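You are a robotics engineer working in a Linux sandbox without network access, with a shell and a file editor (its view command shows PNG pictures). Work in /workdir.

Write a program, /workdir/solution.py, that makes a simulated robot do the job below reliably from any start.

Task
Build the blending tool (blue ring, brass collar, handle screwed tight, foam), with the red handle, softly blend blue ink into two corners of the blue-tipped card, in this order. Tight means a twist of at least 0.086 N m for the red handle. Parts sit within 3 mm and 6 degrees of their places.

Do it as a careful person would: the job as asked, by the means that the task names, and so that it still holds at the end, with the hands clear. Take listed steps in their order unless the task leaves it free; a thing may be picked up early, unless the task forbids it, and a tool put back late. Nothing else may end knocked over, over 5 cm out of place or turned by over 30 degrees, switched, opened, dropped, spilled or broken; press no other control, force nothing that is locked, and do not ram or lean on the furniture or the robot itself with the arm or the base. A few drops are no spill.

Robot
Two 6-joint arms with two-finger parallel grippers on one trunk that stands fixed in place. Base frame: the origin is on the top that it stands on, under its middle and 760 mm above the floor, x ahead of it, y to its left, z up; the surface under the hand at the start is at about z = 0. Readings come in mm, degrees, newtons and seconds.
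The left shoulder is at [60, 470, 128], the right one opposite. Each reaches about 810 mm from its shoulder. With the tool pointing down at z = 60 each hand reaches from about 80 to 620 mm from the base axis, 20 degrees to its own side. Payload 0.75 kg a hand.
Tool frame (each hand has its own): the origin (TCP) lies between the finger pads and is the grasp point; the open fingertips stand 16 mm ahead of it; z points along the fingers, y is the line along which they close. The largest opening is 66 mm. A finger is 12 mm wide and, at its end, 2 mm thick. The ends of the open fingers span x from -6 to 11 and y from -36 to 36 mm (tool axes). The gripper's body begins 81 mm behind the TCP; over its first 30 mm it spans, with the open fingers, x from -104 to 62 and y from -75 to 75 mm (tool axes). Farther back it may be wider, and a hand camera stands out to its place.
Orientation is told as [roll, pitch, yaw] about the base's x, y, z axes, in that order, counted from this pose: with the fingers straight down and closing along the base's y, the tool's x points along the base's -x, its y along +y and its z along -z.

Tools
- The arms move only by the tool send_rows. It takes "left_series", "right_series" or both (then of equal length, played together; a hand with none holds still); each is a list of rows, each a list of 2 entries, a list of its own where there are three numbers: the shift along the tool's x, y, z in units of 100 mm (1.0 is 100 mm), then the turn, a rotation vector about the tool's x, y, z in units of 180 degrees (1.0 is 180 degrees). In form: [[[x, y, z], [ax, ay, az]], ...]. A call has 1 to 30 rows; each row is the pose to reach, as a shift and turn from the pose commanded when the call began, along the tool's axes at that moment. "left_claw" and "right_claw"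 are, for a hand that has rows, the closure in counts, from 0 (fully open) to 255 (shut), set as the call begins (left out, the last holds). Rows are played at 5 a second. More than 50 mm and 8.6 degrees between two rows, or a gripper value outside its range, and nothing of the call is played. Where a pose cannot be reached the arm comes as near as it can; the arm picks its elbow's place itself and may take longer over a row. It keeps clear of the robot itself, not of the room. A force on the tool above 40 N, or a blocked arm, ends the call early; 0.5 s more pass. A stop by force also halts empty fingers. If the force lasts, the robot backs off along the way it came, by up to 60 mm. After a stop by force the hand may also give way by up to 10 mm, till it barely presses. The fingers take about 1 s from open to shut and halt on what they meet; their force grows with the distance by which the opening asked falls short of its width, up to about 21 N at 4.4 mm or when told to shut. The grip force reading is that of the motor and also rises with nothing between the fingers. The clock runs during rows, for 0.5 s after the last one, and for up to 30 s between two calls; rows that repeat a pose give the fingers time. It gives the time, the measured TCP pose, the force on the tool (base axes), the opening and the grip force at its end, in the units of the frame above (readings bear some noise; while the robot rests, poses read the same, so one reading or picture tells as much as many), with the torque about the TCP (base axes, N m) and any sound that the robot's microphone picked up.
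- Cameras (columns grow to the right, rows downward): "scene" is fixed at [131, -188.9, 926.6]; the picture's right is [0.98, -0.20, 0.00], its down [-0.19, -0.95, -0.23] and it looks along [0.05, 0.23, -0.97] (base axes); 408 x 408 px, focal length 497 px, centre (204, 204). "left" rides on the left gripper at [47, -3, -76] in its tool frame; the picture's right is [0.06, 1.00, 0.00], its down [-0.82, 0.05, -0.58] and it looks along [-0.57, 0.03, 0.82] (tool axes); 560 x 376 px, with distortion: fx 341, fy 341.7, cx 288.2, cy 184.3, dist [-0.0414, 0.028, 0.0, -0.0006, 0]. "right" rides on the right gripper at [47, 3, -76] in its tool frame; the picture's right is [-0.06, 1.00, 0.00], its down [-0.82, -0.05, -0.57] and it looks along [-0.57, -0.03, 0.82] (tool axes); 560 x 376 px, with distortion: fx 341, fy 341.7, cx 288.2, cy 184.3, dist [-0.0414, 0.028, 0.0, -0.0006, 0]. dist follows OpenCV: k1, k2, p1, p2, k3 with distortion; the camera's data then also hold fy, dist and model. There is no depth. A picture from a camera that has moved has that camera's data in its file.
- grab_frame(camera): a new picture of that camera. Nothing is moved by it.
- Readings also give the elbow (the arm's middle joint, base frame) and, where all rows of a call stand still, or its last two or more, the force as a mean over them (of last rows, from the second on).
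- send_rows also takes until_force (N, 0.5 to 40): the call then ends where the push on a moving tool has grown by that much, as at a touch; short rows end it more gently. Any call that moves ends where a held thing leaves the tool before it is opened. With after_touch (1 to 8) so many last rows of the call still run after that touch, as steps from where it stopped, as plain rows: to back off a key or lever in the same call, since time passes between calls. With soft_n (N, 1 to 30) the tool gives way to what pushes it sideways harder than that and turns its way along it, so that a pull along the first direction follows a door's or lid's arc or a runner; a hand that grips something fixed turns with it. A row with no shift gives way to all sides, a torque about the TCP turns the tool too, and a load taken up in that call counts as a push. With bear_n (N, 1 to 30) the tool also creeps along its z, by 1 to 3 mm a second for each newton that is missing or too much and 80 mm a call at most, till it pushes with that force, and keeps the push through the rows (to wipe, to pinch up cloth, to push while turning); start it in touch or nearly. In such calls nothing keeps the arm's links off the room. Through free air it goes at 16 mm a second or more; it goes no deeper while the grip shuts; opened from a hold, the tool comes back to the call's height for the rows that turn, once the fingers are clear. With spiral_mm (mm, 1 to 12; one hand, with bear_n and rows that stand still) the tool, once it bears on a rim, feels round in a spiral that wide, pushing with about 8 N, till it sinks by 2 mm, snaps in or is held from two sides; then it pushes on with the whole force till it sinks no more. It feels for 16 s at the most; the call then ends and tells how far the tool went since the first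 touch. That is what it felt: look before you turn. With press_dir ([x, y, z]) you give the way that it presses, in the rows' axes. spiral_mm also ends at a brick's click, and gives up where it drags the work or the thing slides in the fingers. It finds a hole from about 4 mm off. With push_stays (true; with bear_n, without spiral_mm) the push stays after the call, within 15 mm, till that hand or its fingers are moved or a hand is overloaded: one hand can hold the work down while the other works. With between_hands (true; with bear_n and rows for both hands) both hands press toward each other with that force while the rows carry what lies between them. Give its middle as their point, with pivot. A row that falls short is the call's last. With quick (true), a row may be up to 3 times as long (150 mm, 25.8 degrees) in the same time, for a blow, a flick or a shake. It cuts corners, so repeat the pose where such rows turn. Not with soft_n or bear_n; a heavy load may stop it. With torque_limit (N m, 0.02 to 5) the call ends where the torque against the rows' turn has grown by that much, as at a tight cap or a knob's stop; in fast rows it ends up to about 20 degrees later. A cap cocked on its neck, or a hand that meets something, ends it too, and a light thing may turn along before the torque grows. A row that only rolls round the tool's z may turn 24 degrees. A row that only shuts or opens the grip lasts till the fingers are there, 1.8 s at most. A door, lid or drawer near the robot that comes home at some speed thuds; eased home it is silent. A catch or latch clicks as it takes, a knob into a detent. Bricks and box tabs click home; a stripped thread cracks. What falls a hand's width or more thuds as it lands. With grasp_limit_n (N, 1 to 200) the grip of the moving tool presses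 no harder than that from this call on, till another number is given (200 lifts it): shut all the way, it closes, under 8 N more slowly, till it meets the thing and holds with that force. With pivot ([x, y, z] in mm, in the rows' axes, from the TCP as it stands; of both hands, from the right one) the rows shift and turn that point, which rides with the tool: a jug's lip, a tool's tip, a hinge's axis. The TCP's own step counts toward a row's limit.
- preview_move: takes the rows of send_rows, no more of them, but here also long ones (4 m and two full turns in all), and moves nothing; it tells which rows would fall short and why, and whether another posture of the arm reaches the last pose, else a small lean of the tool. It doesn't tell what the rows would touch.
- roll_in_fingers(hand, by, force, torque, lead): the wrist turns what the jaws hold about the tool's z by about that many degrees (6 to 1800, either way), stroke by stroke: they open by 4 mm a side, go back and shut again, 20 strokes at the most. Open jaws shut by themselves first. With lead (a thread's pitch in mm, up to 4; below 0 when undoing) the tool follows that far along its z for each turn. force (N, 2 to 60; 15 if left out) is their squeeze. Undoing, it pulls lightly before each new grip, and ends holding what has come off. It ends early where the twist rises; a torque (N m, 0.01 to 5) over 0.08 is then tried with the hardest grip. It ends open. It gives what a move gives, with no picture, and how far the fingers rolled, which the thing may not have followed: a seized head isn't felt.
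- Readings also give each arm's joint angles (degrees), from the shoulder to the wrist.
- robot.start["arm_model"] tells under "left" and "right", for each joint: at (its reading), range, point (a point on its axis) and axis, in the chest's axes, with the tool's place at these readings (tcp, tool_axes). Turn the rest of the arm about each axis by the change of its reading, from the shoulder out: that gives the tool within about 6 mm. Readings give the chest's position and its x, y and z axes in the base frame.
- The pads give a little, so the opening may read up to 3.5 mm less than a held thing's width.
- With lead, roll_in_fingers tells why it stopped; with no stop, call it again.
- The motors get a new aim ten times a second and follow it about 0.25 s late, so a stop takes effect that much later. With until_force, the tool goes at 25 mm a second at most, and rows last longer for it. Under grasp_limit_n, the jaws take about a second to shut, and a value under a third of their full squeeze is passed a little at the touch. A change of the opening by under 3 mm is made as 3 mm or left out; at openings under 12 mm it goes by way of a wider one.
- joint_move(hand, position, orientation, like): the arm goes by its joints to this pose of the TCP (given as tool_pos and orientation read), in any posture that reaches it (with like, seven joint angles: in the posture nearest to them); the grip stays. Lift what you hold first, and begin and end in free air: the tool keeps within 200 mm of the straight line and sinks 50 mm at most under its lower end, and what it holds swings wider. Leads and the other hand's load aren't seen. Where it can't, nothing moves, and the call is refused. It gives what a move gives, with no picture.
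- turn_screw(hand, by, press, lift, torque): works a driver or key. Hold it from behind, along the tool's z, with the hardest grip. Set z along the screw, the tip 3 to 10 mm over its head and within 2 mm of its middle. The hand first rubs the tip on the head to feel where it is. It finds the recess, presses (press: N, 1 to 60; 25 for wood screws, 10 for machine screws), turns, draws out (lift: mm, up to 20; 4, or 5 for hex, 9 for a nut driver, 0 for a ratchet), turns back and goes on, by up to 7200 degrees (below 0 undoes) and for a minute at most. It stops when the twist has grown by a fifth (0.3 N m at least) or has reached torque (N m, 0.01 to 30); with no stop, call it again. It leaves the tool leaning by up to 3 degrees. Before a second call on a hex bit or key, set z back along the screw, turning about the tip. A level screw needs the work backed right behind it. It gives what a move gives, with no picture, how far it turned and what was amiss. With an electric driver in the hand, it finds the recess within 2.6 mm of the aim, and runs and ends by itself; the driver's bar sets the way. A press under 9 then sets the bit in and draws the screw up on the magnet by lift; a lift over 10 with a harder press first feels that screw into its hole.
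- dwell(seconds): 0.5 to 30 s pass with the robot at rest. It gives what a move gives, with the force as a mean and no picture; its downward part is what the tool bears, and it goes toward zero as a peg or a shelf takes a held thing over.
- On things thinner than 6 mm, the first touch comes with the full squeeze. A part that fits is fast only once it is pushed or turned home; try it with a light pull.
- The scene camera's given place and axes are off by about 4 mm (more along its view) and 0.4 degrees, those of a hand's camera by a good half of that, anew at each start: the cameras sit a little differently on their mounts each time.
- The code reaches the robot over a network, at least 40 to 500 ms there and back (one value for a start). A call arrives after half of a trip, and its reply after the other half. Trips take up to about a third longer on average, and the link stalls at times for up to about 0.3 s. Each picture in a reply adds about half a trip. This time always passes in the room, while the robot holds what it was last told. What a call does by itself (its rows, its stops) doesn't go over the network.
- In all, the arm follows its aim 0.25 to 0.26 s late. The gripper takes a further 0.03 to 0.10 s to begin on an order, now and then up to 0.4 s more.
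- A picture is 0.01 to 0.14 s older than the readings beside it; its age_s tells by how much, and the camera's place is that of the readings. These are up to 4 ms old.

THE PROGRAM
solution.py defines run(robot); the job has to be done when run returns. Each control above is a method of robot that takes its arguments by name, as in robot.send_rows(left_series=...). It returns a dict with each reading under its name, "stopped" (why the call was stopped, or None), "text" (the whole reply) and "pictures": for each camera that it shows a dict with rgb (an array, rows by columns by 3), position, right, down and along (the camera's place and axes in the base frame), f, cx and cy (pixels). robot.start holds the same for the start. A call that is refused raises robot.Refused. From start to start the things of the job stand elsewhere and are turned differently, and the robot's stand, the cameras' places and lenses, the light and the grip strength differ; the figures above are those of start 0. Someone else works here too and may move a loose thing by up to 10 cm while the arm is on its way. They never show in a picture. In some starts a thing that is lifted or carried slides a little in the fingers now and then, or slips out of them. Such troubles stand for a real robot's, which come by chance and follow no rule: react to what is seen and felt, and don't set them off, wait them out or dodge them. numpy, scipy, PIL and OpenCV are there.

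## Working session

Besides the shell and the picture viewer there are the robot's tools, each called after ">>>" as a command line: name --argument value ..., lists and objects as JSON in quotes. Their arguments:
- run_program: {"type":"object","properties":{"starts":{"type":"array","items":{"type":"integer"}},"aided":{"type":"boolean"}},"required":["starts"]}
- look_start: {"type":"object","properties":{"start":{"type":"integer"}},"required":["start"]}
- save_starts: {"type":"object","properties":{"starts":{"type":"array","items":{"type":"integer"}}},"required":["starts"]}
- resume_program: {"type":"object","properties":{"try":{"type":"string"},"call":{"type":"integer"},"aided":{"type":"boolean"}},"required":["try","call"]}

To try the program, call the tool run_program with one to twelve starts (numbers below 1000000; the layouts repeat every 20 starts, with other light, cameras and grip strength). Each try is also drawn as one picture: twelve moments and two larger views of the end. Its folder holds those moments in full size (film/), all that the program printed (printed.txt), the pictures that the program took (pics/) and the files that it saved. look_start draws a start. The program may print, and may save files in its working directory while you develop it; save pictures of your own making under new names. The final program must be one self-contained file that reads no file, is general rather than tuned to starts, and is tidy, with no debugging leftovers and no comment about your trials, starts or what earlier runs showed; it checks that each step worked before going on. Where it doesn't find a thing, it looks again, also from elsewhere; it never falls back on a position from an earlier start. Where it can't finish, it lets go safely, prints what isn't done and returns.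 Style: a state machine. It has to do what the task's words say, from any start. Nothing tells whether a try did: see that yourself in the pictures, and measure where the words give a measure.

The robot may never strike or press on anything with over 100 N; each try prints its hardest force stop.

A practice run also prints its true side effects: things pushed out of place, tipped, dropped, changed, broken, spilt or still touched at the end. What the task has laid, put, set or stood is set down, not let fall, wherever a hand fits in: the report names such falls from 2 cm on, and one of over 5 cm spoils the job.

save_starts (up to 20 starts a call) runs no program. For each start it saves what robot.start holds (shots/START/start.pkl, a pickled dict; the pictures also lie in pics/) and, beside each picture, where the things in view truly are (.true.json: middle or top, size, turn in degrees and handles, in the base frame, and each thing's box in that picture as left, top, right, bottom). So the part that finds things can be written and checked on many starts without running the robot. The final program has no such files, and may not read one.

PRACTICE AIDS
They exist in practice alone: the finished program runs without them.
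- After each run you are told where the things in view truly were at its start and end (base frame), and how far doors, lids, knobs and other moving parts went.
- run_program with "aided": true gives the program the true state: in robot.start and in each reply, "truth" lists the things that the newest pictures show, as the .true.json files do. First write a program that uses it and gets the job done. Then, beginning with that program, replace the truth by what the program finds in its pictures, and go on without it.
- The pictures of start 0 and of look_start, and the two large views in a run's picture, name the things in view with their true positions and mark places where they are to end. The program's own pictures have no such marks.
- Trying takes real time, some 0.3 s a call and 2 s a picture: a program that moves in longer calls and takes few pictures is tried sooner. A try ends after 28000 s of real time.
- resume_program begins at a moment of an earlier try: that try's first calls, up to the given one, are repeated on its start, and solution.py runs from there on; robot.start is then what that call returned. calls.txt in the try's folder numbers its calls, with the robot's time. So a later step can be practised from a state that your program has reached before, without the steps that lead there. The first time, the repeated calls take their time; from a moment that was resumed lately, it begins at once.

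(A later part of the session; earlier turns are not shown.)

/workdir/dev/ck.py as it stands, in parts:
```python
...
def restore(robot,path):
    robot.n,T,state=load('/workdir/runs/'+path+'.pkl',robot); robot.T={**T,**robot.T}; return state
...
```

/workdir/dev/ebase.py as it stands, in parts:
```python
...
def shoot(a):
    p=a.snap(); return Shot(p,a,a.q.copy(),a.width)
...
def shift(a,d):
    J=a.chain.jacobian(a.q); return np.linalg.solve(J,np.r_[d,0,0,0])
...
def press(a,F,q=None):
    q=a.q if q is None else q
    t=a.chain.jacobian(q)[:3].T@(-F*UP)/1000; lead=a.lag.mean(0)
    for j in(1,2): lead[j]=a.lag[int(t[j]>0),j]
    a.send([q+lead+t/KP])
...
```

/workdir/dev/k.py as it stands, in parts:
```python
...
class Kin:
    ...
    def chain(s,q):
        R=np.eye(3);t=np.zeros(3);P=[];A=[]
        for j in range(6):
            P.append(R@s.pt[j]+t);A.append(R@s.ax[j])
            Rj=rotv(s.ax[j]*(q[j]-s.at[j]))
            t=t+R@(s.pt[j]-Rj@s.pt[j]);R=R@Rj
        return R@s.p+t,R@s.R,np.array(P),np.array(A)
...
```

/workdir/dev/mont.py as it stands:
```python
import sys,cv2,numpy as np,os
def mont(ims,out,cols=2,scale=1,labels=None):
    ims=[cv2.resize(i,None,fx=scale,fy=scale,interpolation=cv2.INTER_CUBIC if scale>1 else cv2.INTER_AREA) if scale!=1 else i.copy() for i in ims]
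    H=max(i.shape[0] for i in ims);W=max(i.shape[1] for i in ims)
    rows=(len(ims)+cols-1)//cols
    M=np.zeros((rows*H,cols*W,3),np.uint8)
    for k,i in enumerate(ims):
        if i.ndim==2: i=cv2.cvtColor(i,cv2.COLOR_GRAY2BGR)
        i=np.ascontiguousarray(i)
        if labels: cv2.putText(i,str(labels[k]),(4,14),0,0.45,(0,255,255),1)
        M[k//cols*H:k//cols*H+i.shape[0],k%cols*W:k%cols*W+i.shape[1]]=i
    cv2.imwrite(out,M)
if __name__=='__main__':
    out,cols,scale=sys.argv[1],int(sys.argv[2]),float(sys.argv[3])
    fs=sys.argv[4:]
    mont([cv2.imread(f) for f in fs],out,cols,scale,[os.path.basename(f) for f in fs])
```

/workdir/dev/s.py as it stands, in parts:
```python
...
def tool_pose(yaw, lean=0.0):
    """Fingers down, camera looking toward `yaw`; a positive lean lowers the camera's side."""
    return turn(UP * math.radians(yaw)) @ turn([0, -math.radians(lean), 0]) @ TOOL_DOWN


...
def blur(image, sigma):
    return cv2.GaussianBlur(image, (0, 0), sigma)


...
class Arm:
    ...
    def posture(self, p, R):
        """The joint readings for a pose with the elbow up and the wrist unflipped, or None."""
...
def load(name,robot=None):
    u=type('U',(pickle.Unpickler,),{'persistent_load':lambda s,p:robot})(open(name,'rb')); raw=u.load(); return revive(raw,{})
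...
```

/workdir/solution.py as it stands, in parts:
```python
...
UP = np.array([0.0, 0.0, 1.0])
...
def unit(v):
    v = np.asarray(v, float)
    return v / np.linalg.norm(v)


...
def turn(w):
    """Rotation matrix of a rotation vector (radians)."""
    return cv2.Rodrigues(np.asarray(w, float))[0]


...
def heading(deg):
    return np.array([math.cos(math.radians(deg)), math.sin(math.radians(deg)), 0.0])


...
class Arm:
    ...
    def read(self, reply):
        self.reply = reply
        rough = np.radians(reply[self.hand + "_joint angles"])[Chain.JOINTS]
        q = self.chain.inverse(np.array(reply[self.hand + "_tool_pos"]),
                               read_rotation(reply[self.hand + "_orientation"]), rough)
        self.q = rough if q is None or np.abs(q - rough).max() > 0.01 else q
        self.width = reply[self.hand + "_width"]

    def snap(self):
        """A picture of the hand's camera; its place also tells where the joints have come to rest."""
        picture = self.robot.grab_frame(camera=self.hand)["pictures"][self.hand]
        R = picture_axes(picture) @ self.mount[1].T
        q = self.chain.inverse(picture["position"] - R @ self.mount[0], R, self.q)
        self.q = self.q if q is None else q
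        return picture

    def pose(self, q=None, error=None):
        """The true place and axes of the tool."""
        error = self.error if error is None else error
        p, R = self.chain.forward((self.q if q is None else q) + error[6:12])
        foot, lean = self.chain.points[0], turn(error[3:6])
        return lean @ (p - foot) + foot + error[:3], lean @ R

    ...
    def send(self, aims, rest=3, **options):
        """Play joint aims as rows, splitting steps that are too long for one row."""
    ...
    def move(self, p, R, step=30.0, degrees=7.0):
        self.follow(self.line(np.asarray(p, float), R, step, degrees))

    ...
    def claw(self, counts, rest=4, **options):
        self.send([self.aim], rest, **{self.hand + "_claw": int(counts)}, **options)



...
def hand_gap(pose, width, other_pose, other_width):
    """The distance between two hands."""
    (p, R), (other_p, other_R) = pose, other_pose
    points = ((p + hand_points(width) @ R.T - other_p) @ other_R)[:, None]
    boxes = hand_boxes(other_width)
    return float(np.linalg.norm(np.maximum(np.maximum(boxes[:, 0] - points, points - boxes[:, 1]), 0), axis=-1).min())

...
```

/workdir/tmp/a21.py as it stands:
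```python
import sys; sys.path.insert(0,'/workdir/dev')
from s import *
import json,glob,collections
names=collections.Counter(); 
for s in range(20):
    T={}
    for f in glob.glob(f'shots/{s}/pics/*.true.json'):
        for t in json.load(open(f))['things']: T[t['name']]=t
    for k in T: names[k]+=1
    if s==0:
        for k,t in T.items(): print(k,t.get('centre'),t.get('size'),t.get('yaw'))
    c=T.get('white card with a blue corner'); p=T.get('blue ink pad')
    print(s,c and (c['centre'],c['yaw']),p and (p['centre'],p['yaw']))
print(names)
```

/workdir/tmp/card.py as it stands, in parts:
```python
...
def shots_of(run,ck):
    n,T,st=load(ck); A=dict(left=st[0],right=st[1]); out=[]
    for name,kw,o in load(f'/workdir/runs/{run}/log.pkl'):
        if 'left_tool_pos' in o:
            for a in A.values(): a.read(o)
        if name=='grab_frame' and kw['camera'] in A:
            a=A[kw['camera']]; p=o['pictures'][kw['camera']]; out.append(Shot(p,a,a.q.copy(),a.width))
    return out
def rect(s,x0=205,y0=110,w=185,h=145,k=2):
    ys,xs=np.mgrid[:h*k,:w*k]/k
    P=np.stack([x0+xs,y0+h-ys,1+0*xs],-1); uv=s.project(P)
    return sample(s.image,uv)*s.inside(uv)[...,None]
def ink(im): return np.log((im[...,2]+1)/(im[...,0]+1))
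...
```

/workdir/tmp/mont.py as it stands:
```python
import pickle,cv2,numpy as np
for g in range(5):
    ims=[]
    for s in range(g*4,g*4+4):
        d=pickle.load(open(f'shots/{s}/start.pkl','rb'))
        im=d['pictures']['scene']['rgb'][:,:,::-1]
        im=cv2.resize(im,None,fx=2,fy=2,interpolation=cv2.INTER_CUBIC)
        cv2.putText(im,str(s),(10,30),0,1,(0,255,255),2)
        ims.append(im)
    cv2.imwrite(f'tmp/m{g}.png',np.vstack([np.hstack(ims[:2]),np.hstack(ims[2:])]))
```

```bash
cd /workdir && sed -i "s/c and (c\['centre'\],c\['yaw'\])/c and c['own_corners']/" tmp/a21.py && python tmp/a21.py | tail -21 | cut -c1-900; cat > tmp/a23.py <<'E'
import sys; sys.path.insert(0,'/workdir/dev')
from s import *
n,T,(L,R,cal,loc)=load('runs/030_start0/ck_atpad.pkl'); L.error[:]=0; R.error[:]=0
print(R.chain.points,R.chain.tcp)
for lean in(-32,0,30,40,50,60):
    H=tool_pose(75 if lean>=0 else -105,lean)
    y=max(y for y in range(0,400,5) if R.posture(np.array([260,y,.5])-H@[9*np.sign(lean),0,16],H) is not None); print(lean,y)
E
python tmp/a23.py
```

```text
0 [[220.0, 231.0, 0.0], [219.0, 123.0, 0.0], [359.0, 122.0, 0.0], [359.0, 230.0, 0.0]] None
1 [[220.0, 131.0, 0.0], [219.0, 23.0, 0.0], [359.0, 22.0, 0.0], [359.0, 130.0, 0.0]] None
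2 [[220.0, 181.0, 0.0], [219.0, 73.0, 0.0], [359.0, 72.0, 0.0], [359.0, 180.0, 0.0]] None
3 [[220.0, 231.0, 0.0], [219.0, 123.0, 0.0], [359.0, 122.0, 0.0], [359.0, 230.0, 0.0]] None
4 [[220.0, 131.0, 0.0], [219.0, 23.0, 0.0], [359.0, 22.0, 0.0], [359.0, 130.0, 0.0]] None
5 [[220.0, 231.0, 0.0], [219.0, 123.0, 0.0], [359.0, 122.0, 0.0], [359.0, 230.0, 0.0]] None
6 [[220.0, 231.0, 0.0], [219.0, 123.0, 0.0], [359.0, 122.0, 0.0], [359.0, 230.0, 0.0]] None
7 [[220.0, 231.0, 0.0], [219.0, 123.0, 0.0], [359.0, 122.0, 0.0], [359.0, 230.0, 0.0]] None
8 [[220.0, 231.0, 0.0], [219.0, 123.0, 0.0], [359.0, 122.0, 0.0], [359.0, 230.0, 0.0]] None
9 [[220.0, 231.0, 0.0], [219.0, 123.0, 0.0], [359.0, 122.0, 0.0], [359.0, 230.0, 0.0]] None
10 [[220.0, 231.0, 0.0], [219.0, 123.0, 0.0], [359.0, 122.0, 0.0], [359.0, 230.0, 0.0]] None
11 [[220.0, 281.0, 0.0], [219.0, 173.0, 0.0], [359.0, 172.0, 0.0], [359.0, 280.0, 0.0]] None
12 [[220.0, 181.0, 0.0], [219.0, 73.0, 0.0], [359.0, 72.0, 0.0], [359.0, 180.0, 0.0]] None
13 [[220.0, 281.0, 0.0], [219.0, 173.0, 0.0], [359.0, 172.0, 0.0], [359.0, 280.0, 0.0]] None
14 [[220.0, 131.0, 0.0], [219.0, 23.0, 0.0], [359.0, 22.0, 0.0], [359.0, 130.0, 0.0]] ([252.0, 241.0, 8.0], -63.0)
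15 [[220.0, 231.0, 0.0], [219.0, 123.0, 0.0], [359.0, 122.0, 0.0], [359.0, 230.0, 0.0]] None
16 [[220.0, 231.0, 0.0], [219.0, 123.0, 0.0], [359.0, 122.0, 0.0], [359.0, 230.0, 0.0]] None
17 [[220.0, 231.0, 0.0], [219.0, 123.0, 0.0], [359.0, 122.0, 0.0], [359.0, 230.0, 0.0]] None
18 [[220.0, 231.0, 0.0], [219.0, 123.0, 0.0], [359.0, 122.0, 0.0], [359.0, 230.0, 0.0]] ([300.0, 369.0, 8.0], -91.0)
19 [[220.0, 231.0, 0.0], [219.0, 123.0, 0.0], [359.0, 122.0, 0.0], [359.0, 230.0, 0.0]] None
Counter({'wooden head': 20, 'blue ring': 20, 'brass collar': 20, 'fresh foam disc': 20, 'red handle': 20, 'white card with a blue corner': 20, 'heat tool switch': 18, 'rubber roller': 18, 'craft heat tool': 17, 'ink roller': 15, 'blending parts board': 14, 'blue foam pad': 13, 'blending tool for blue ink': 13, 'black ink pad lid': 12, 'black ink pad': 10, 'teal ink pad lid': 8, 'rubber stamp': 7, 'white gift tag blank': 7, 'kraft gift tag blank': 6, 'teal ink pad': 5, 'red ink pad lid': 5, 'flower stamp': 5, 'blank white card': 4, 'red ink pad': 4, 'embosser lever': 4, 'spare blending tool': 3, 'blue ink pad lid': 3, 'star stamp': 3, 'cream card': 2, 'blue ink pad': 2, 'scrap card with trial dabs': 1, 'blending tool for red ink': 1})
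[[  59.9 -469.9   79.8]
 [  59.9 -469.9  127.8]
 [  78.4 -458.8  432.9]
 [ 240.4 -361.9  498.8]
 [ 321.5 -313.4  531.7]
 [ 320.6 -314.   427. ]] [ 319.8 -314.5  332. ]
-32 110
0 90
30 200
40 230
50 255
60 275
```

```bash
cd /workdir && cat > dev/e21.py <<'E'

def tq(a): return np.round(a.reply[a.hand+'_ft_force'],1)
def card(robot): return robot.T['white card with a blue corner']['own_corners']
def resync(L): L.aim=L.q+L.lag.mean(0); L.aim[1:3]=L.q[1:3]+L.lag[0,1:3]
def zrow(z): return [[0,0,z/100],[0,0,0]]
def tap(robot,L,p,Q,F=3):
    L.move(p+[0,0,35],Q,step=12); L.move(p+[0,0,12],Q,step=5); L.send([L.aim+shift(L,[0,0,-2])],1)
    L.read(robot.send_rows(left_series=[zrow(k) for k in range(1,21)]+[zrow(-15),zrow(-30),zrow(-30)],until_force=F,after_touch=3)); resync(L)
    L.move(p+[0,0,45],Q,step=10)
def rub(robot,L,pts,F,Q,n=9,peek=True):
    L.move(pts[0]+[0,0,25],Q,step=15); L.move(pts[0]+[0,0,5],Q,step=6)
    for k in range(4):
        z=L.pose()[0][2]; L.read(robot.send_rows(left_series=[zrow(0)]*5,bear_n=F)); print(round(L.pose()[0][2]-pts[0][2],1),tq(L)[2],end=', ')
        if z-L.pose()[0][2]<.7 and k: break
    for k in range(0,len(pts)-1,n):
        seg=pts[k+1:k+n+1]
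        L.read(robot.send_rows(left_series=[[(Q.T@(p-pts[k])/100).tolist(),[0,0,0]] for p in seg],bear_n=F))
        if peek: L.snap()
        print(np.round(seg[-1]-pts[0]),np.round(L.pose()[0]-pts[0],1),tq(L),np.array(card(robot))[[1,3],:2].ravel())
    L.read(robot.send_rows(left_series=[zrow(-15),zrow(-25),zrow(-35),zrow(-35)])); resync(L)
def spiral(c,inw,revs,per=18,r=10,deep=(6,)):
    t=np.arange(revs*per+1)/per; d=np.interp(t,np.linspace(0,revs,len(deep)),deep)
    return [c+dd*inw-r*(turn(UP*2*math.pi*tt)@inw) for tt,dd in zip(t,d)]
def hold(R,h):
    H=tool_pose(-88,-32); R.claw(0); R.move([280,-50,160],H); R.move(h+[0,0,60],H); R.move(h+[0,0,25],H); R.move(h+[0,0,4],H,step=8); R.move(h+[0,0,-3],H,step=3); press(R,20); print('hold',R.pose()[0],tq(R))
def main(robot):
    L,R,cal,loc=restore(robot,'030_start0/ck_atpad'); Q0=tool_pose(0); Q=tool_pose(90)
    pad=np.array([267+4,321+8,15.])-Q0@loc
    L.move(pad+[0,0,50],Q0,step=15)
    for k in range(2): tap(robot,L,pad,Q0)
    L.move([365,280,120],Q,step=15)
    c=np.array([359+4,230+8,0.5])-Q@loc
    rub(robot,L,spiral(c,heading(-135),2),1.5,Q,n=6); L.move([392,240,100],tool_pose(90,-15),step=15); shoot(L); print(card(robot))
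    hold(R,np.array([266,165,15.]))
    L.move([300,280,120],Q,step=15); L.move(pad+[0,0,50],Q0,step=15)
    for k in range(2): tap(robot,L,pad,Q0)
    L.move([230,270,120],Q,step=15); L.snap()
    c=np.array(card(robot)[0])+[4,8,.5]-Q@loc; print(hand_gap((c+[15,-15,0],Q),17,R.pose(),66))
    for k in range(2):
        rub(robot,L,spiral(c,heading(-45),3,deep=(6,11,6)),1.5,Q,n=6 if k==0 else 27,peek=k==0); L.move(c*[1,1,0]+[-29,2,100],tool_pose(90,-15),step=15); shoot(L)
    print(card(robot),robot.T['wooden head'])
E
cat src/*.py dev/ck.py dev/ebase.py dev/e21.py > solution.py
```

```text
(no output)
```

>>> resume_program --try "030_start0" --call 404 --aided true

```text
start 0: the program ran to its end; ended at 781 s after 88 calls; force stops 0; side effects: kit collar is still touched; card is still touched; picture: runs/032_start0/film.png
truly, at the start (base frame, mm): wooden head middle [345.0, -118.0, 22.0], turned -4.0 degrees; blue ring middle [258.0, -61.0, 4.0], turned 131.0 degrees; brass collar middle [419.0, -17.0, 4.0], turned -79.0 degrees; fresh foam disc middle [260.0, -131.0, 12.0], turned -83.0 degrees; red handle middle [184.0, -60.0, 9.0], turned 156.0 degrees; white card with a blue corner middle [289.0, 177.0, 1.0], its own corners [[220.0, 231.0, 0.0], [219.0, 123.0, 0.0], [359.0, 122.0, 0.0], [359.0, 230.0, 0.0]], 100% lying open; blue foam pad middle [342.0, 99.0, 19.0], turned -84.0 degrees; blending tool for blue ink middle [303.0, 94.0, 13.0], turned -84.0 degrees; black ink pad lid middle [504.0, 35.0, 12.0], turned -106.0 degrees; black ink pad middle [504.0, 35.0, 8.0], turned -106.0 degrees; teal ink pad lid middle [500.0, 160.0, 12.0], turned -87.0 degrees; rubber stamp middle [505.0, -100.0, 12.0], turned -76.0 degrees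; teal ink pad middle [500.0, 160.0, 8.0], turned -87.0 degrees; heat tool switch middle [355.0, -386.0, 55.0], turned to -12.0 degrees (shut -12.0, open 12.0); blending parts board middle [238.0, -161.0, 9.0], turned 97.0 degrees; craft heat tool middle [296.0, -385.0, 25.0], turned -90.0 degrees
truly, at the end (base frame, mm): wooden head middle [185.0, 224.0, 73.0], turned 158.0 degrees; blue ring middle [186.0, 225.0, 74.0], turned -63.0 degrees; brass collar middle [186.0, 226.0, 82.0], turned 83.0 degrees; red handle middle [185.0, 235.0, 113.0], turned -53.0 degrees; white card with a blue corner middle [285.0, 140.0, 0.0], its own corners [[241.0, 217.0, 0.0], [199.0, 117.0, 0.0], [328.0, 63.0, 0.0], [370.0, 163.0, 0.0]], 100% lying open; blending tool for blue ink middle [300.0, 62.0, 13.0], turned 67.0 degrees; blue foam pad middle [338.0, 51.0, 19.0], turned 67.0 degrees; blue ink pad middle [265.0, 323.0, 8.0], turned -44.0 degrees; teal ink pad lid middle [500.0, 160.0, 12.0], turned -87.0 degrees; teal ink pad middle [500.0, 160.0, 8.0], turned -87.0 degrees; blue ink pad lid middle [343.0, 385.0, 7.0], turned -49.0 degrees; yellow ink pad lid middle [504.0, 282.0, 12.0], turned -97.0 degrees; yellow ink pad middle [504.0, 282.0, 8.0], turned -97.0 degrees; black ink pad lid middle [504.0, 35.0, 12.0], turned -106.0 degrees; black ink pad middle [504.0, 35.0, 8.0], turned -106.0 degrees; blending parts board middle [238.0, -161.0, 9.0], turned 97.0 degrees
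truly, parts that move: heat tool switch turns from -12 (shut) to 12 (open) degrees: -12 at the start, -12 to -12 on the way, -12 at the end; rubber roller turns from 0 (shut) to 360 (open) degrees: 1.8 at the start, 1.8 to 1.8 on the way, 1.8 at the end
0.2 4.5, -0.1 5.9, [-17.  -4.   0.] [-12.6  -0.2  -0.8] [7.2 0.2 4.3] [219. 121. 356. 232.]
[ -4. -17.   0.] [ -9.8 -14.9  -1. ] [-10.6   6.9   6.1] [213. 118. 356. 222.]
[0. 0. 0.] [-1.9 -6.  -1.1] [  7.3 -10.6   9.7] [214. 119. 358. 221.]
[-17.  -4.   0.] [-13.3  -0.6  -0.8] [5.8 0.  3.3] [214. 117. 353. 226.]
[ -4. -17.   0.] [ -9.6 -15.2  -0.8] [-10.2   6.6   4. ] [213. 118. 356. 221.]
[0. 0. 0.] [-1.9 -5.7 -0.8] [  8.5 -10.1   8.8] [214. 119. 357. 222.]
[[216.0, 226.0, 0.0], [214.0, 118.0, 0.0], [354.0, 116.0, 0.0], [356.0, 224.0, 0.0]]
hold [267.62 166.85  15.06] [ 5.1 14.5 23.4]
0.0
1.9 4.2, 0.1 5.7, -0.1 3.9, [  5. -18.   0.] [ -2.6 -14.6   0.3] [-6.7  7.5  6.5] [214. 118. 355. 225.]
[18. -6.  0.] [11.3 -8.9  0.3] [ 1.5 -7.1  9.3] [214. 118. 355. 224.]
[ 2. -2.  0.] [ 1.5 -1.  -0.7] [ 7.2 -2.6  7.8] [217. 117. 351. 231.]
[  8. -20.   0.] [ -0.3 -16.8  -0.6] [-5.5  8.7  4.2] [221. 110. 354. 225.]
[20. -8.  0.] [ 12.2 -13.3  -0.7] [  0.9 -11.    9.9] [218. 109. 361. 212.]
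[ 2. -2.  0.] [ 2.6 -1.4 -0.8] [ 9.8 -5.3  8.2] [218. 109. 361. 212.]
[  6. -18.   0.] [ -1.5 -15.4  -1. ] [-5.   7.9  4.4] [213. 110. 365. 200.]
[18. -5.  0.] [ 10.1 -10.3  -0.9] [  1.9 -11.4   7.5] [204. 114. 369. 176.]
[0. 0. 0.] [-0.2  0.1 -0.9] [ 8.6 -4.9  7. ] [204. 114. 369. 176.]
2.2 3.7, -0.0 6.5, -0.1 5.5, [ 18. -18.   0.] [ 13.2 -17.1  -0.5] [-7.1  6.   4.7] [202. 115. 370. 170.]
[0. 0. 0.] [ 4.9  1.2 -0.4] [ 8.8 -4.   7.9] [199. 117. 370. 163.]
[[241.0, 217.0, 0.0], [199.0, 117.0, 0.0], [328.0, 63.0, 0.0], [370.0, 163.0, 0.0]] {'name': 'wooden head', 'centre': [185.0, 224.0, 73.0], 'size': [31.0, 31.0, 43.0], 'yaw': 158.0, 'tilt': 15, 'foot_top_z': [47.0, 99.0]}
```

```bash
cd /workdir
cat > tmp/card4.py <<'E'
import sys; sys.path.insert(0,'/workdir/tmp')
from card import *
S=shots_of(sys.argv[1],'/workdir/runs/020_start0/ck_stood.pkl'); print(len(S))
rows=[];hs=[]
for a in sys.argv[2:]:
    i,cx,cy=map(int,a.split(',')); s=S[i]; sx=1 if cx>290 else -1; sy=1 if cy>180 else -1
    r=rect(s,cx-50+(-20*sx),cy-50+(-20*sy),100,100,2); w=r[...,2]>140; d=blur(ink(r)*w,1.5)/(blur(w*1.,1.5)+1e-6); d-=np.percentile(d[w],25); rows.append(r[...,::-1].astype(np.uint8))
    ys,xs=np.nonzero(w&(np.abs(np.mgrid[:200,:200][1]-100-40*sx)<30)&(np.abs(np.mgrid[:200,:200][0]-100+40*sy)<30)); k=np.argmax(sx*xs-sy*ys); x,y=xs[k],ys[k]
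    h=cv2.applyColorMap(np.clip(d*400,0,255).astype(np.uint8),cv2.COLORMAP_JET); h[~w]=0; hs.append(h)
    print('white %.0f'%np.percentile(r[...,2][w],70),np.array([d[int(y+sy*k*1.414),int(x-sx*k*1.414)] for k in (4,10,15,20,25,30,35,40)]))
cv2.imwrite('/workdir/tmp/b.png',np.vstack([np.hstack(rows),np.hstack(hs)]))
E
python tmp/card4.py 032_start0 -14,360,232 -2,245,225 -1,245,225
```

```text
19
white 253 [ 0.26 -0.1   0.03  0.01  0.    0.    0.    0.01]
white 255 [0.35 0.15 0.   0.   0.   0.   0.   0.  ]
white 255 [ 0.34  0.25  0.03 -0.01 -0.    0.    0.01  0.02]
```

View /workdir/tmp/b.png

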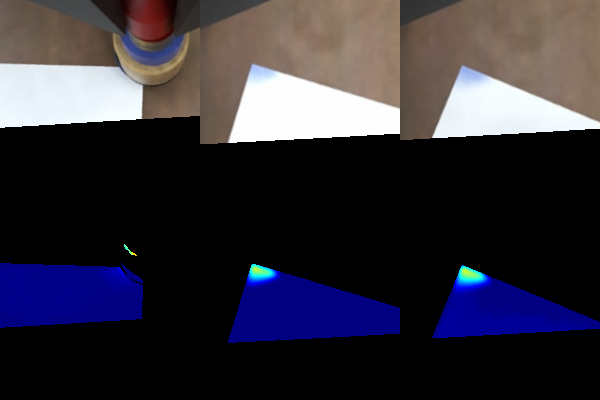

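```bash
cd /workdir && python tmp/card4.py 032_start0 6,360,232 7,220,234
```

```text
19
white 241 [ 0.05 -0.06 -0.04  0.01  0.01  0.    0.    0.  ]Traceback (most recent call last):
  File "/workdir/tmp/card4.py", line 7, in <module>
    r=rect(s,cx-50+(-20*sx),cy-50+(-20*sy),100,100,2); w=r[...,2]>140; d=blur(ink(r)*w,1.5)/(blur(w*1.,1.5)+1e-6); d-=np.percentile(d[w],25); rows.append(r[...,::-1].astype(np.uint8))
                                                                                                                      ~~~~~~~~~~~~~^^^^^^^^^
    return _quantile_unchecked(
        a, q, axis, out, overwrite_input, method, keepdims, weights)
    return _ureduce(a,
                    func=_quantile_ureduce_func,
    ...<5 lines>...
                    overwrite_input=overwrite_input,
                    method=method)
    r = func(a, **kwargs)
    result = _quantile(arr,
                       quantiles=q,
    ...<2 lines>...
                       out=out,
                       weights=wgt)
    slices_having_nans = np.isnan(arr[-1, ...])
                                  ~~~^^^^^^^^^
IndexError: index -1 is out of bounds for axis 0 with size 0
```

View /workdir/tmp/b.png

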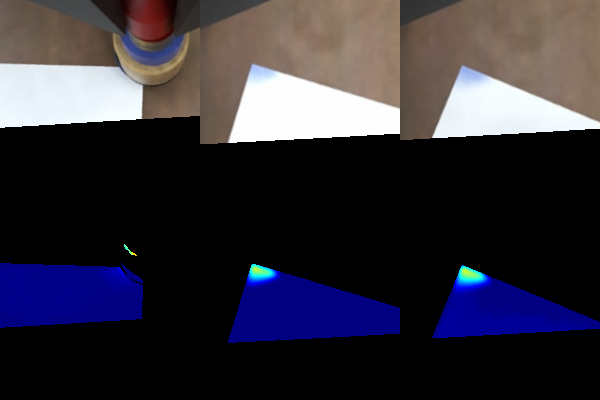

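```bash
cd /workdir && python tmp/card4.py 032_start0 6,360,232 && ls runs/032_start0/pics/*.png | sed -n 7,9p && python - <<'E'
import cv2,glob,numpy as np
f=sorted(glob.glob('/workdir/runs/032_start0/pics/*_left.png')); a=cv2.imread(f[-13]); b=cv2.imread('/workdir/tmp/b.png')
cv2.imwrite('/workdir/tmp/b.png',np.hstack([a,b[:376]]))
E
```

```text
19
white 241 [ 0.05 -0.06 -0.04  0.01  0.01  0.    0.    0.  ]
runs/032_start0/pics/497_left.png
runs/032_start0/pics/500_left.png
runs/032_start0/pics/522_left.png
```

View /workdir/tmp/b.png

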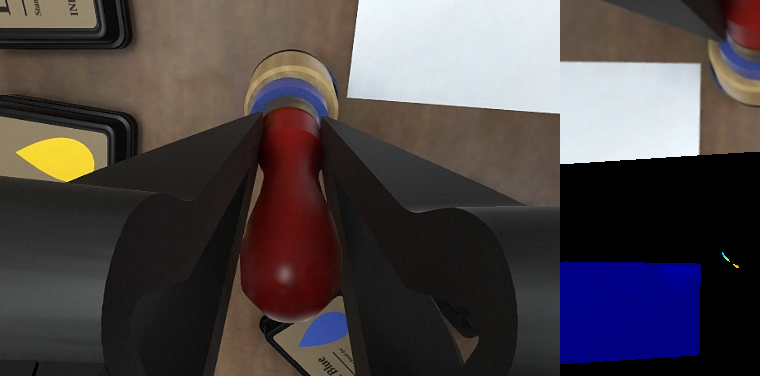

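```bash
cd /workdir && python - <<'E'
s=open('dev/e21.py').read(); s=s[:s.index('def hold')]
s=s.replace("print(np.round(seg[-1]-pts[0]),np.round(L.pose()[0]-pts[0],1),tq(L),np.array(card(robot))[[1,3],:2].ravel())","print(tq(L),end=' ')")
s=s.replace("deep=(6,)):","deep=(6,),way=1):").replace("math.pi*tt)","math.pi*tt*way)")
s+='''
def main(robot):
    L,R,cal,loc=restore(robot,'030_start0/ck_atpad'); Q0=tool_pose(0); Q=tool_pose(90)
    pad=np.array([267+4,321+8,15.])-Q0@loc
    for i,sx in((3,1),(0,-1)):
      for k in range(3):
        if k<2:
          L.move(pad+[0,0,50],Q0,step=15)
          if i==3:
            for j in range(4): tap(robot,L,pad,Q0)
          else:
            L.move(pad+[0,0,4],Q0,step=8); L.read(robot.send_rows(left_series=[zrow(0)]*20,bear_n=4)); print('long',tq(L)); L.read(robot.send_rows(left_series=[zrow(-15),zrow(-30),zrow(-45),zrow(-45)])); resync(L)
        C=np.array(card(robot)); c=C[i]+[4,8,.5]-Q@loc; inw=unit(unit(C[i-1]-C[i])+unit(C[(i+1)%4]-C[i]))
        L.move(c*[1,1,0]+[0,10,110],Q,step=15)
        rub(robot,L,spiral(c,inw,5,r=12,deep=(8,17,8),way=(-1)**k),2,Q,n=30,peek=False); L.move(c*[1,1,0]+[29*sx,2,100],tool_pose(90,-15),step=15); shoot(L); print(card(robot))
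    print(robot.T['wooden head'])
'''
open('dev/e22.py','w').write(s)
E
cat src/*.py dev/ck.py dev/ebase.py dev/e22.py > solution.py
```

```text
(no output)
```

>>> resume_program --try "030_start0" --call 404 --aided true

```text
start 0: the program ran to its end; ended at 951 s after 121 calls; force stops 0; side effects: kit collar is still touched; picture: runs/033_start0/film.png
truly, at the start (base frame, mm): wooden head middle [345.0, -118.0, 22.0], turned -4.0 degrees; blue ring middle [258.0, -61.0, 4.0], turned 131.0 degrees; brass collar middle [419.0, -17.0, 4.0], turned -79.0 degrees; fresh foam disc middle [260.0, -131.0, 12.0], turned -83.0 degrees; red handle middle [184.0, -60.0, 9.0], turned 156.0 degrees; white card with a blue corner middle [289.0, 177.0, 1.0], its own corners [[220.0, 231.0, 0.0], [219.0, 123.0, 0.0], [359.0, 122.0, 0.0], [359.0, 230.0, 0.0]], 100% lying open; blue foam pad middle [342.0, 99.0, 19.0], turned -84.0 degrees; blending tool for blue ink middle [303.0, 94.0, 13.0], turned -84.0 degrees; black ink pad lid middle [504.0, 35.0, 12.0], turned -106.0 degrees; black ink pad middle [504.0, 35.0, 8.0], turned -106.0 degrees; teal ink pad lid middle [500.0, 160.0, 12.0], turned -87.0 degrees; rubber stamp middle [505.0, -100.0, 12.0], turned -76.0 degrees; teal ink pad middle [500.0, 160.0, 8.0], turned -87.0 degrees; heat tool switch middle [355.0, -386.0, 55.0], turned to -12.0 degrees (shut -12.0, open 12.0); blending parts board middle [238.0, -161.0, 9.0], turned 97.0 degrees; craft heat tool middle [296.0, -385.0, 25.0], turned -90.0 degrees
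truly, at the end (base frame, mm): wooden head middle [169.0, 151.0, 76.0], turned 164.0 degrees; blue ring middle [169.0, 152.0, 77.0], turned -56.0 degrees; brass collar middle [169.0, 153.0, 85.0], turned 90.0 degrees; fresh foam disc middle [167.0, 148.0, 51.0], turned -2.0 degrees; red handle middle [169.0, 162.0, 116.0], turned -53.0 degrees; white card with a blue corner middle [269.0, 69.0, 1.0], its own corners [[230.0, 148.0, 0.0], [183.0, 51.0, 0.0], [308.0, -10.0, 0.0], [355.0, 87.0, 0.0]], 100% lying open; heat tool switch middle [355.0, -386.0, 55.0], turned to -12.0 degrees (shut -12.0, open 12.0); craft heat tool middle [296.0, -385.0, 25.0], turned -90.0 degrees; blue ink pad middle [255.0, 329.0, 8.0], turned -44.0 degrees; blending tool for blue ink middle [306.0, 26.0, 13.0], turned 84.0 degrees; ink roller middle [267.0, -270.0, 7.0], turned -90.0 degrees; rubber roller middle [335.0, -270.0, 16.0], turned to 1.8 degrees (shut 0.0, open 360.0); blue foam pad middle [343.0, 14.0, 19.0], turned 84.0 degrees; blending parts board middle [238.0, -161.0, 9.0], turned 97.0 degrees; blue ink pad lid middle [343.0, 385.0, 7.0], turned -49.0 degrees; embosser die middle [310.0, -590.0, 23.0], slid to -0.0 (shut 0.0, open 8.0)
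truly, parts that move: heat tool switch turns from -12 (shut) to 12 (open) degrees: -12 at the start, -12 to -12 on the way, -12 at the end; rubber roller turns from 0 (shut) to 360 (open) degrees: 1.8 at the start, 1.8 to 1.8 on the way, 1.8 at the end; embosser die slides from 0 (shut) to 8 (open) mm: -0 at the start, -0 to -0 on the way, -0 at the end
0.1 4.1, -0.2 6.2, [-10.    6.2   5.7] [ 7.2 -1.4  5.7] [  7.8 -10.8   9.1] [[224.0, 219.0, 0.0], [204.0, 113.0, 0.0], [341.0, 87.0, 0.0], [361.0, 193.0, 0.0]]
-0.1 5.3, -0.5 6.1, [  8.2 -10.6   6.6] [3.  2.2 8.7] [-8.9  5.7  1.3] [[178.0, 200.0, 0.0], [180.0, 92.0, 0.0], [320.0, 94.0, 0.0], [318.0, 201.0, 0.0]]
4.7 4.4, 1.9 4.5, -0.4 7.5, -0.4 4.6, [-8.5  8.8  6.8] [ 6.9 -1.5  5.8] [  6.3 -11.6   8. ] [[183.0, 188.0, 0.0], [164.0, 82.0, 0.0], [302.0, 57.0, 0.0], [321.0, 164.0, 0.0]]
long [ 1.5 -0.8  9.1]
1.0 3.9, -0.3 5.8, -0.4 6.3, [ -0.2 -11.4   9.7] [-5.   8.9  5.7] [ 8.  -4.3  6. ] [[215.0, 183.0, 0.0], [179.0, 81.0, 0.0], [311.0, 35.0, 0.0], [347.0, 136.0, 0.0]]
long [-0.5  0.7  9.3]
0.8 3.7, -0.3 6.3, -0.5 5.9, [ 7.9 -6.2  9.5] [-5.5  9.8  4.3] [  0.9 -12.2   7.8] [[197.0, 153.0, 0.0], [172.0, 48.0, 0.0], [308.0, 16.0, 0.0], [333.0, 121.0, 0.0]]
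2.1 3.5, -0.6 6.6, -0.7 5.9, [ -1.1 -12.3  10.3] [-4.   9.9  4.1] [ 8.7 -7.5  8.2] [[230.0, 148.0, 0.0], [183.0, 51.0, 0.0], [308.0, -10.0, 0.0], [355.0, 87.0, 0.0]]
{'name': 'wooden head', 'centre': [169.0, 151.0, 76.0], 'size': [31.0, 31.0, 43.0], 'yaw': 164.0, 'tilt': 15, 'foot_top_z': [50.0, 102.0]}
```

```bash
cd /workdir && python - <<'E'
import cv2,glob,numpy as np
f=sorted(glob.glob('/workdir/runs/033_start0/pics/*_left.png'))[-6:]
ims=[cv2.imread(x)[:200,100:460] for x in f]
cv2.imwrite('/workdir/tmp/b.png',np.vstack([np.hstack(ims[:3]),np.hstack(ims[3:])]))
E
```

```text
(no output)
```

View /workdir/tmp/b.png

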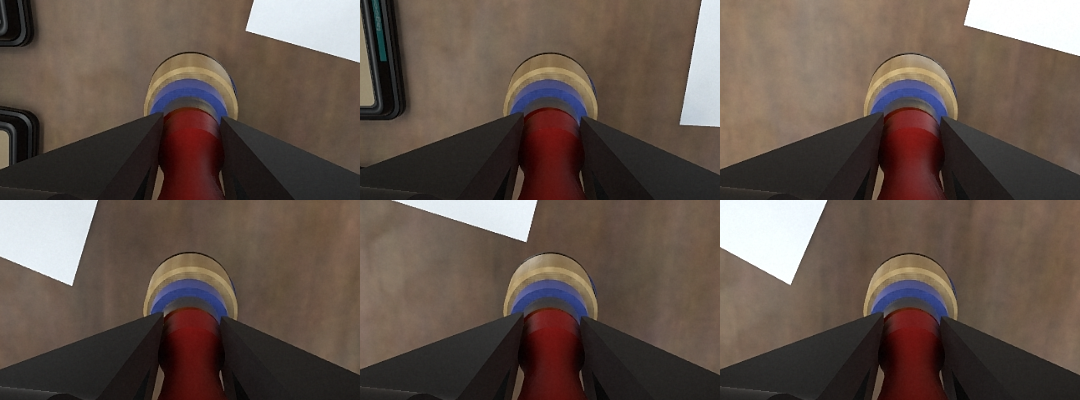

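```bash
cd /workdir
python - <<'E'
s=open('dev/e22.py').read(); s=s[:s.index('def main')]
s+='''
def hold(R,h):
    H=tool_pose(-88,-32); R.move(h+[0,0,60],H); R.move(h+[0,0,25],H); R.move(h+[0,0,4],H,step=8); R.move(h+[0,0,-3],H,step=3); press(R,20); print('hold',R.pose()[0],tq(R))
def main(robot):
    L,R,cal,loc=restore(robot,'030_start0/ck_atpad'); Q0=tool_pose(0); Q=tool_pose(90); H=tool_pose(-88,-32)
    pad=np.array([267+4,321+8,15.])-Q0@loc; R.claw(0); R.move([280,-50,160],H)
    for i,sx,h in((3,1,[264,158,15.]),(0,-1,[306,160,15.])):
      L.move(pad+[0,0,50],Q0,step=15); hold(R,np.array(h))
      for k in range(3):
        if k<2:
          L.move(pad+[0,0,50],Q0,step=15)
          if i==3:
            for j in range(4): tap(robot,L,pad,Q0)
          else:
            L.move(pad+[0,0,4],Q0,step=8); L.read(robot.send_rows(left_series=[zrow(0)]*20,bear_n=4)); print('long',tq(L)); L.read(robot.send_rows(left_series=[zrow(-15),zrow(-30),zrow(-45),zrow(-45)])); resync(L)
        C=np.array(card(robot)); c=C[i]+[4,8,.5]-Q@loc; inw=unit(unit(C[i-1]-C[i])+unit(C[(i+1)%4]-C[i]))
        pts=spiral(c,inw,5,r=9,deep=(9,10,19,11,9),way=(-1)**k); g=min(hand_gap((p,Q),17,R.pose(),66) for p in pts[::6]); print('gap %.0f'%g,end=' '); assert g>8
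        L.move(c*[1,1,0]+[0,20,110],Q,step=15)
        rub(robot,L,pts,2,Q,n=30,peek=False); L.move(c*[1,1,0]+[29*sx,2,100],tool_pose(90,-15),step=15); shoot(L); print(card(robot))
      L.move(pad+[0,0,50],Q0,step=15); R.move(np.array(h)+[0,0,15],H,step=4); R.move(np.array(h)+[0,0,60],H)
    print(robot.T['wooden head'])
'''
open('dev/e23.py','w').write(s)
E
cat src/*.py dev/ck.py dev/ebase.py dev/e23.py > solution.py
```

```text
(no output)
```

>>> resume_program --try "030_start0" --call 404 --aided true

```text
start 0: the program crashed; ended at 774 s after 62 calls; force stops 0; side effects: kit collar is still touched; picture: runs/034_start0/film.png
truly, at the start (base frame, mm): wooden head middle [345.0, -118.0, 22.0], turned -4.0 degrees; blue ring middle [258.0, -61.0, 4.0], turned 131.0 degrees; brass collar middle [419.0, -17.0, 4.0], turned -79.0 degrees; fresh foam disc middle [260.0, -131.0, 12.0], turned -83.0 degrees; red handle middle [184.0, -60.0, 9.0], turned 156.0 degrees; white card with a blue corner middle [289.0, 177.0, 1.0], its own corners [[220.0, 231.0, 0.0], [219.0, 123.0, 0.0], [359.0, 122.0, 0.0], [359.0, 230.0, 0.0]], 100% lying open; blue foam pad middle [342.0, 99.0, 19.0], turned -84.0 degrees; blending tool for blue ink middle [303.0, 94.0, 13.0], turned -84.0 degrees; black ink pad lid middle [504.0, 35.0, 12.0], turned -106.0 degrees; black ink pad middle [504.0, 35.0, 8.0], turned -106.0 degrees; teal ink pad lid middle [500.0, 160.0, 12.0], turned -87.0 degrees; rubber stamp middle [505.0, -100.0, 12.0], turned -76.0 degrees; teal ink pad middle [500.0, 160.0, 8.0], turned -87.0 degrees; heat tool switch middle [355.0, -386.0, 55.0], turned to -12.0 degrees (shut -12.0, open 12.0); blending parts board middle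 [238.0, -161.0, 9.0], turned 97.0 degrees; craft heat tool middle [296.0, -385.0, 25.0], turned -90.0 degrees
truly, at the end (base frame, mm): wooden head middle [268.0, 322.0, 87.0], turned 74.0 degrees; blue ring middle [269.0, 321.0, 88.0], turned -147.0 degrees; brass collar middle [268.0, 321.0, 96.0], turned 0.0 degrees; fresh foam disc middle [272.0, 324.0, 62.0], turned -92.0 degrees; red handle middle [269.0, 322.0, 129.0], turned -139.0 degrees; white card with a blue corner middle [277.0, 158.0, 1.0], its own corners [[209.0, 214.0, 0.0], [205.0, 106.0, 0.0], [345.0, 101.0, 0.0], [348.0, 209.0, 0.0]], 100% lying open; blending tool for blue ink middle [303.0, 94.0, 13.0], turned -84.0 degrees; blue foam pad middle [342.0, 99.0, 19.0], turned -84.0 degrees; blue ink pad middle [261.0, 325.0, 8.0], turned -44.0 degrees; blue ink pad lid middle [343.0, 385.0, 7.0], turned -49.0 degrees; teal ink pad lid middle [500.0, 160.0, 12.0], turned -87.0 degrees; teal ink pad middle [500.0, 160.0, 8.0], turned -87.0 degrees; yellow ink pad lid middle [504.0, 282.0, 12.0], turned -97.0 degrees; yellow ink pad middle [504.0, 282.0, 8.0], turned -97.0 degrees; red ink pad lid middle [500.0, 405.0, 12.0], turned -79.0 degrees; red ink pad middle [500.0, 405.0, 8.0], turned -79.0 degrees
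truly, parts that move: heat tool switch turns from -12 (shut) to 12 (open) degrees: -12 at the start, -12 to -12 on the way, -12 at the end; rubber roller turns from 0 (shut) to 360 (open) degrees: 1.8 at the start, 1.8 to 1.8 on the way, 1.8 at the end
hold [264.06 158.64  14.9 ] [-4.1 -5.5 18.5]
gap 25 0.7 4.1, -0.0 8.3, -0.0 5.2, [-8.5  7.2  4.2] [10.9 -2.9  6.7] [  6.4 -11.2  10.5] [[209.0, 214.0, 0.0], [205.0, 106.0, 0.0], [345.0, 101.0, 0.0], [348.0, 209.0, 0.0]]
gap 6 Traceback (most recent call last):
  File "<frozen runpy>", line 203, in _run_module_as_main
  File "<frozen runpy>", line 88, in _run_code
  File "solution.py", line 818, in run
    try: main(robot)
         ~~~~^^^^^^^
  File "solution.py", line 942, in main
    pts=spiral(c,inw,5,r=9,deep=(9,10,19,11,9),way=(-1)**k); g=min(hand_gap((p,Q),17,R.pose(),66) for p in pts[::6]); print('gap %.0f'%g,end=' '); assert g>8
                                                                                                                                                          ^^^
AssertionError
```

```bash
cd /workdir && python - <<'E'
import sys; sys.path.insert(0,'/workdir/dev')
from s import *
n,T,(L,R,cal,loc)=load('runs/030_start0/ck_atpad.pkl')
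for i,(name,kw,o) in enumerate(load('runs/034_start0/log.pkl')):
    if 'left_tool_pos' in o and (i<12 or 28<i<42):
        L.read(o);R.read(o); c=[t for t in o.get('truth',[]) if 'blue corner' in t['name']]
        print(i,name,[k for k in kw if 'series' not in k],L.pose()[0]+L.pose()[1]@loc,np.array(o['left_ft_force']),R.pose()[0],np.array(o['right_ft_force']),o['right_width'],c and c[0]['centre'],o['time_s'])
E
python - <<'E'
import cv2,glob,numpy as np
f=sorted(glob.glob('/workdir/runs/034_start0/film/*.png')); print([x[-10:] for x in f])
ims=[cv2.resize(cv2.imread(x)[40:240,270:470],None,fx=1.3,fy=1.3) for x in f[2:12:2]]
a=cv2.imread(sorted(glob.glob('/workdir/runs/034_start0/pics/*_left.png'))[-1]); top=np.hstack(ims); b=np.zeros((230,top.shape[1],3),np.uint8); b[:,:560]=a[:230]
cv2.imwrite('/workdir/tmp/b.png',np.vstack([top,b]))
E
```

```text
0 start [] [268.12 328.1   72.34] [ 7.2 -5.9 -0.6] [ 273.09 -331.03  224.49] [1.4 0.7 0. ] 36.9 [289.0, 177.0, 1.0] 635.9
1 send_rows ['right_claw'] [267.82 328.49  72.14] [ 5.7 -5.7 -0.9] [ 272.9  -331.13  224.78] [-0.5 -0.7 -2.2] 65.7 [289.0, 177.0, 1.0] 637.9
2 send_rows [] [267.2  328.79  72.23] [ 4.6 -4.6 -1.8] [278.68 -51.76 160.39] [-5.3 -8.9 -2.3] 65.7 [289.0, 177.0, 1.0] 641.8
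3 send_rows [] [270.41 328.78  65.83] [-0.7  2.7  3. ] [278.89 -51.37 160.8 ] [-4.8 -8.4 -1.3] 65.7 [289.0, 177.0, 1.0] 643.2
4 send_rows [] [270.32 328.78  65.43] [-1.3  2.5  1.5] [263.9  157.54  70.08] [ -7.5 -20.2  -1.6] 65.7 [289.0, 177.0, 1.0] 646.0
5 send_rows [] [270.22 328.78  65.33] [-2.   2.1  1.3] [264.4  158.64  39.55] [ 0.6 -0.5  3.6] 65.7 [289.0, 177.0, 1.0] 647.6
6 send_rows [] [270.42 328.88  65.53] [-1.1  1.6  1. ] [264.3  158.52  22.04] [3.  4.5 5. ] 65.7 [289.0, 177.0, 1.0] 649.3
7 send_rows [] [270.4  328.99  65.42] [-2.7  2.5  1.2] [264.59 159.6   15.14] [ 0.3 -0.3  6.6] 65.7 [290.0, 178.0, 0.0] 651.3
8 send_rows [] [270.3  328.99  65.32] [-1.2  0.9  1.7] [264.06 158.64  14.9 ] [-4.1 -5.5 18.5] 65.7 [289.0, 177.0, 0.0] 652.6
9 send_rows [] [270.21 328.97  65.53] [-4.7  3.8 -3.5] [264.05 158.64  14.9 ] [ 2.4  6.5 21.9] 65.7 [289.0, 177.0, 0.0] 654.0
10 send_rows [] [270.86 328.1   51.81] [-0.2  0.8  3.7] [264.05 158.64  14.9 ] [ 1.9  6.9 21.8] 65.7 [289.0, 177.0, 0.0] 655.6
11 send_rows [] [271.07 327.33  27.09] [0.4 0.  4.1] [264.05 158.64  14.9 ] [ 1.1  5.8 21.5] 65.7 [289.0, 177.0, 0.0] 657.8
29 send_rows [] [270.7  329.32  60.76] [ 7.6 -5.7  0. ] [264.5  158.71  15.13] [-0.3  0.7  0.2] 65.7 [289.0, 177.0, 0.0] 693.8
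30 send_rows [] [359.47 259.95  50.59] [-6.7  6.4 -2.7] [264.5  158.71  15.13] [ 0.9 -0.6  1. ] 65.7 [289.0, 177.0, 0.0] 697.6
31 send_rows [] [361.48 238.41  25.39] [-6.1  6.   0.5] [264.5  158.71  15.13] [ 0.2  0.6 -0.6] 65.7 [289.0, 177.0, 0.0] 699.4
32 send_rows [] [361.54 237.74   4.89] [ 0.8 -0.1  3.5] [264.5  158.71  15.13] [ 1.2 -0.1  0.6] 65.7 [289.0, 177.0, 0.0] 701.4
33 send_rows ['bear_n'] [361.9  237.69   1.2 ] [ 1.4 -1.9  4.1] [264.5  158.71  15.13] [-0.9  1.   0.7] 65.7 [289.0, 177.0, 0.0] 702.9
34 send_rows ['bear_n'] [362.21 237.62   0.49] [ 0.3 -0.3  8.3] [264.5  158.71  15.13] [ 0.8  0.1 -0.5] 65.7 [289.0, 177.0, 0.0] 704.5
35 send_rows ['bear_n'] [362.31 237.62   0.49] [-3.1  1.8  5.2] [264.49 158.71  15.13] [ 0.4 -0.5  0.4] 65.7 [289.0, 177.0, 0.0] 706.0
36 send_rows ['bear_n'] [352.56 221.7    0.59] [-8.5  7.2  4.2] [264.36 158.83  15.22] [-3.4 -9.4 -1.4] 65.7 [284.0, 168.0, 0.0] 712.6
37 send_rows ['bear_n'] [349.62 233.55   0.2 ] [10.9 -2.9  6.7] [264.56 159.23  15.93] [-2.2 -4.1  0.6] 65.7 [283.0, 170.0, 1.0] 719.2
38 send_rows ['bear_n'] [361.7  229.76  -0.26] [  6.4 -11.2  10.5] [264.55 159.54  16.23] [-1.6 -2.9 -0.4] 65.7 [277.0, 158.0, 1.0] 725.7
39 send_rows [] [356.01 240.89  18.23] [-0.2 -0.4 -6.9] [264.55 159.54  16.23] [-1.4 -2.2  0.6] 65.7 [277.0, 158.0, 1.0] 727.1
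40 send_rows [] [392.57 225.74  47.19] [ 8.5 -5.5 -1.3] [264.65 159.64  16.23] [-1.5 -2.4  0.1] 65.7 [277.0, 158.0, 1.0] 728.9
['0_636s.png', '1_636s.png', '2_673s.png', '3_673s.png', '4_673s.png', '5_713s.png', '6_713s.png', '7_752s.png', '8_752s.png', '9_752s.png', '0_774s.png', '1_774s.png']
```

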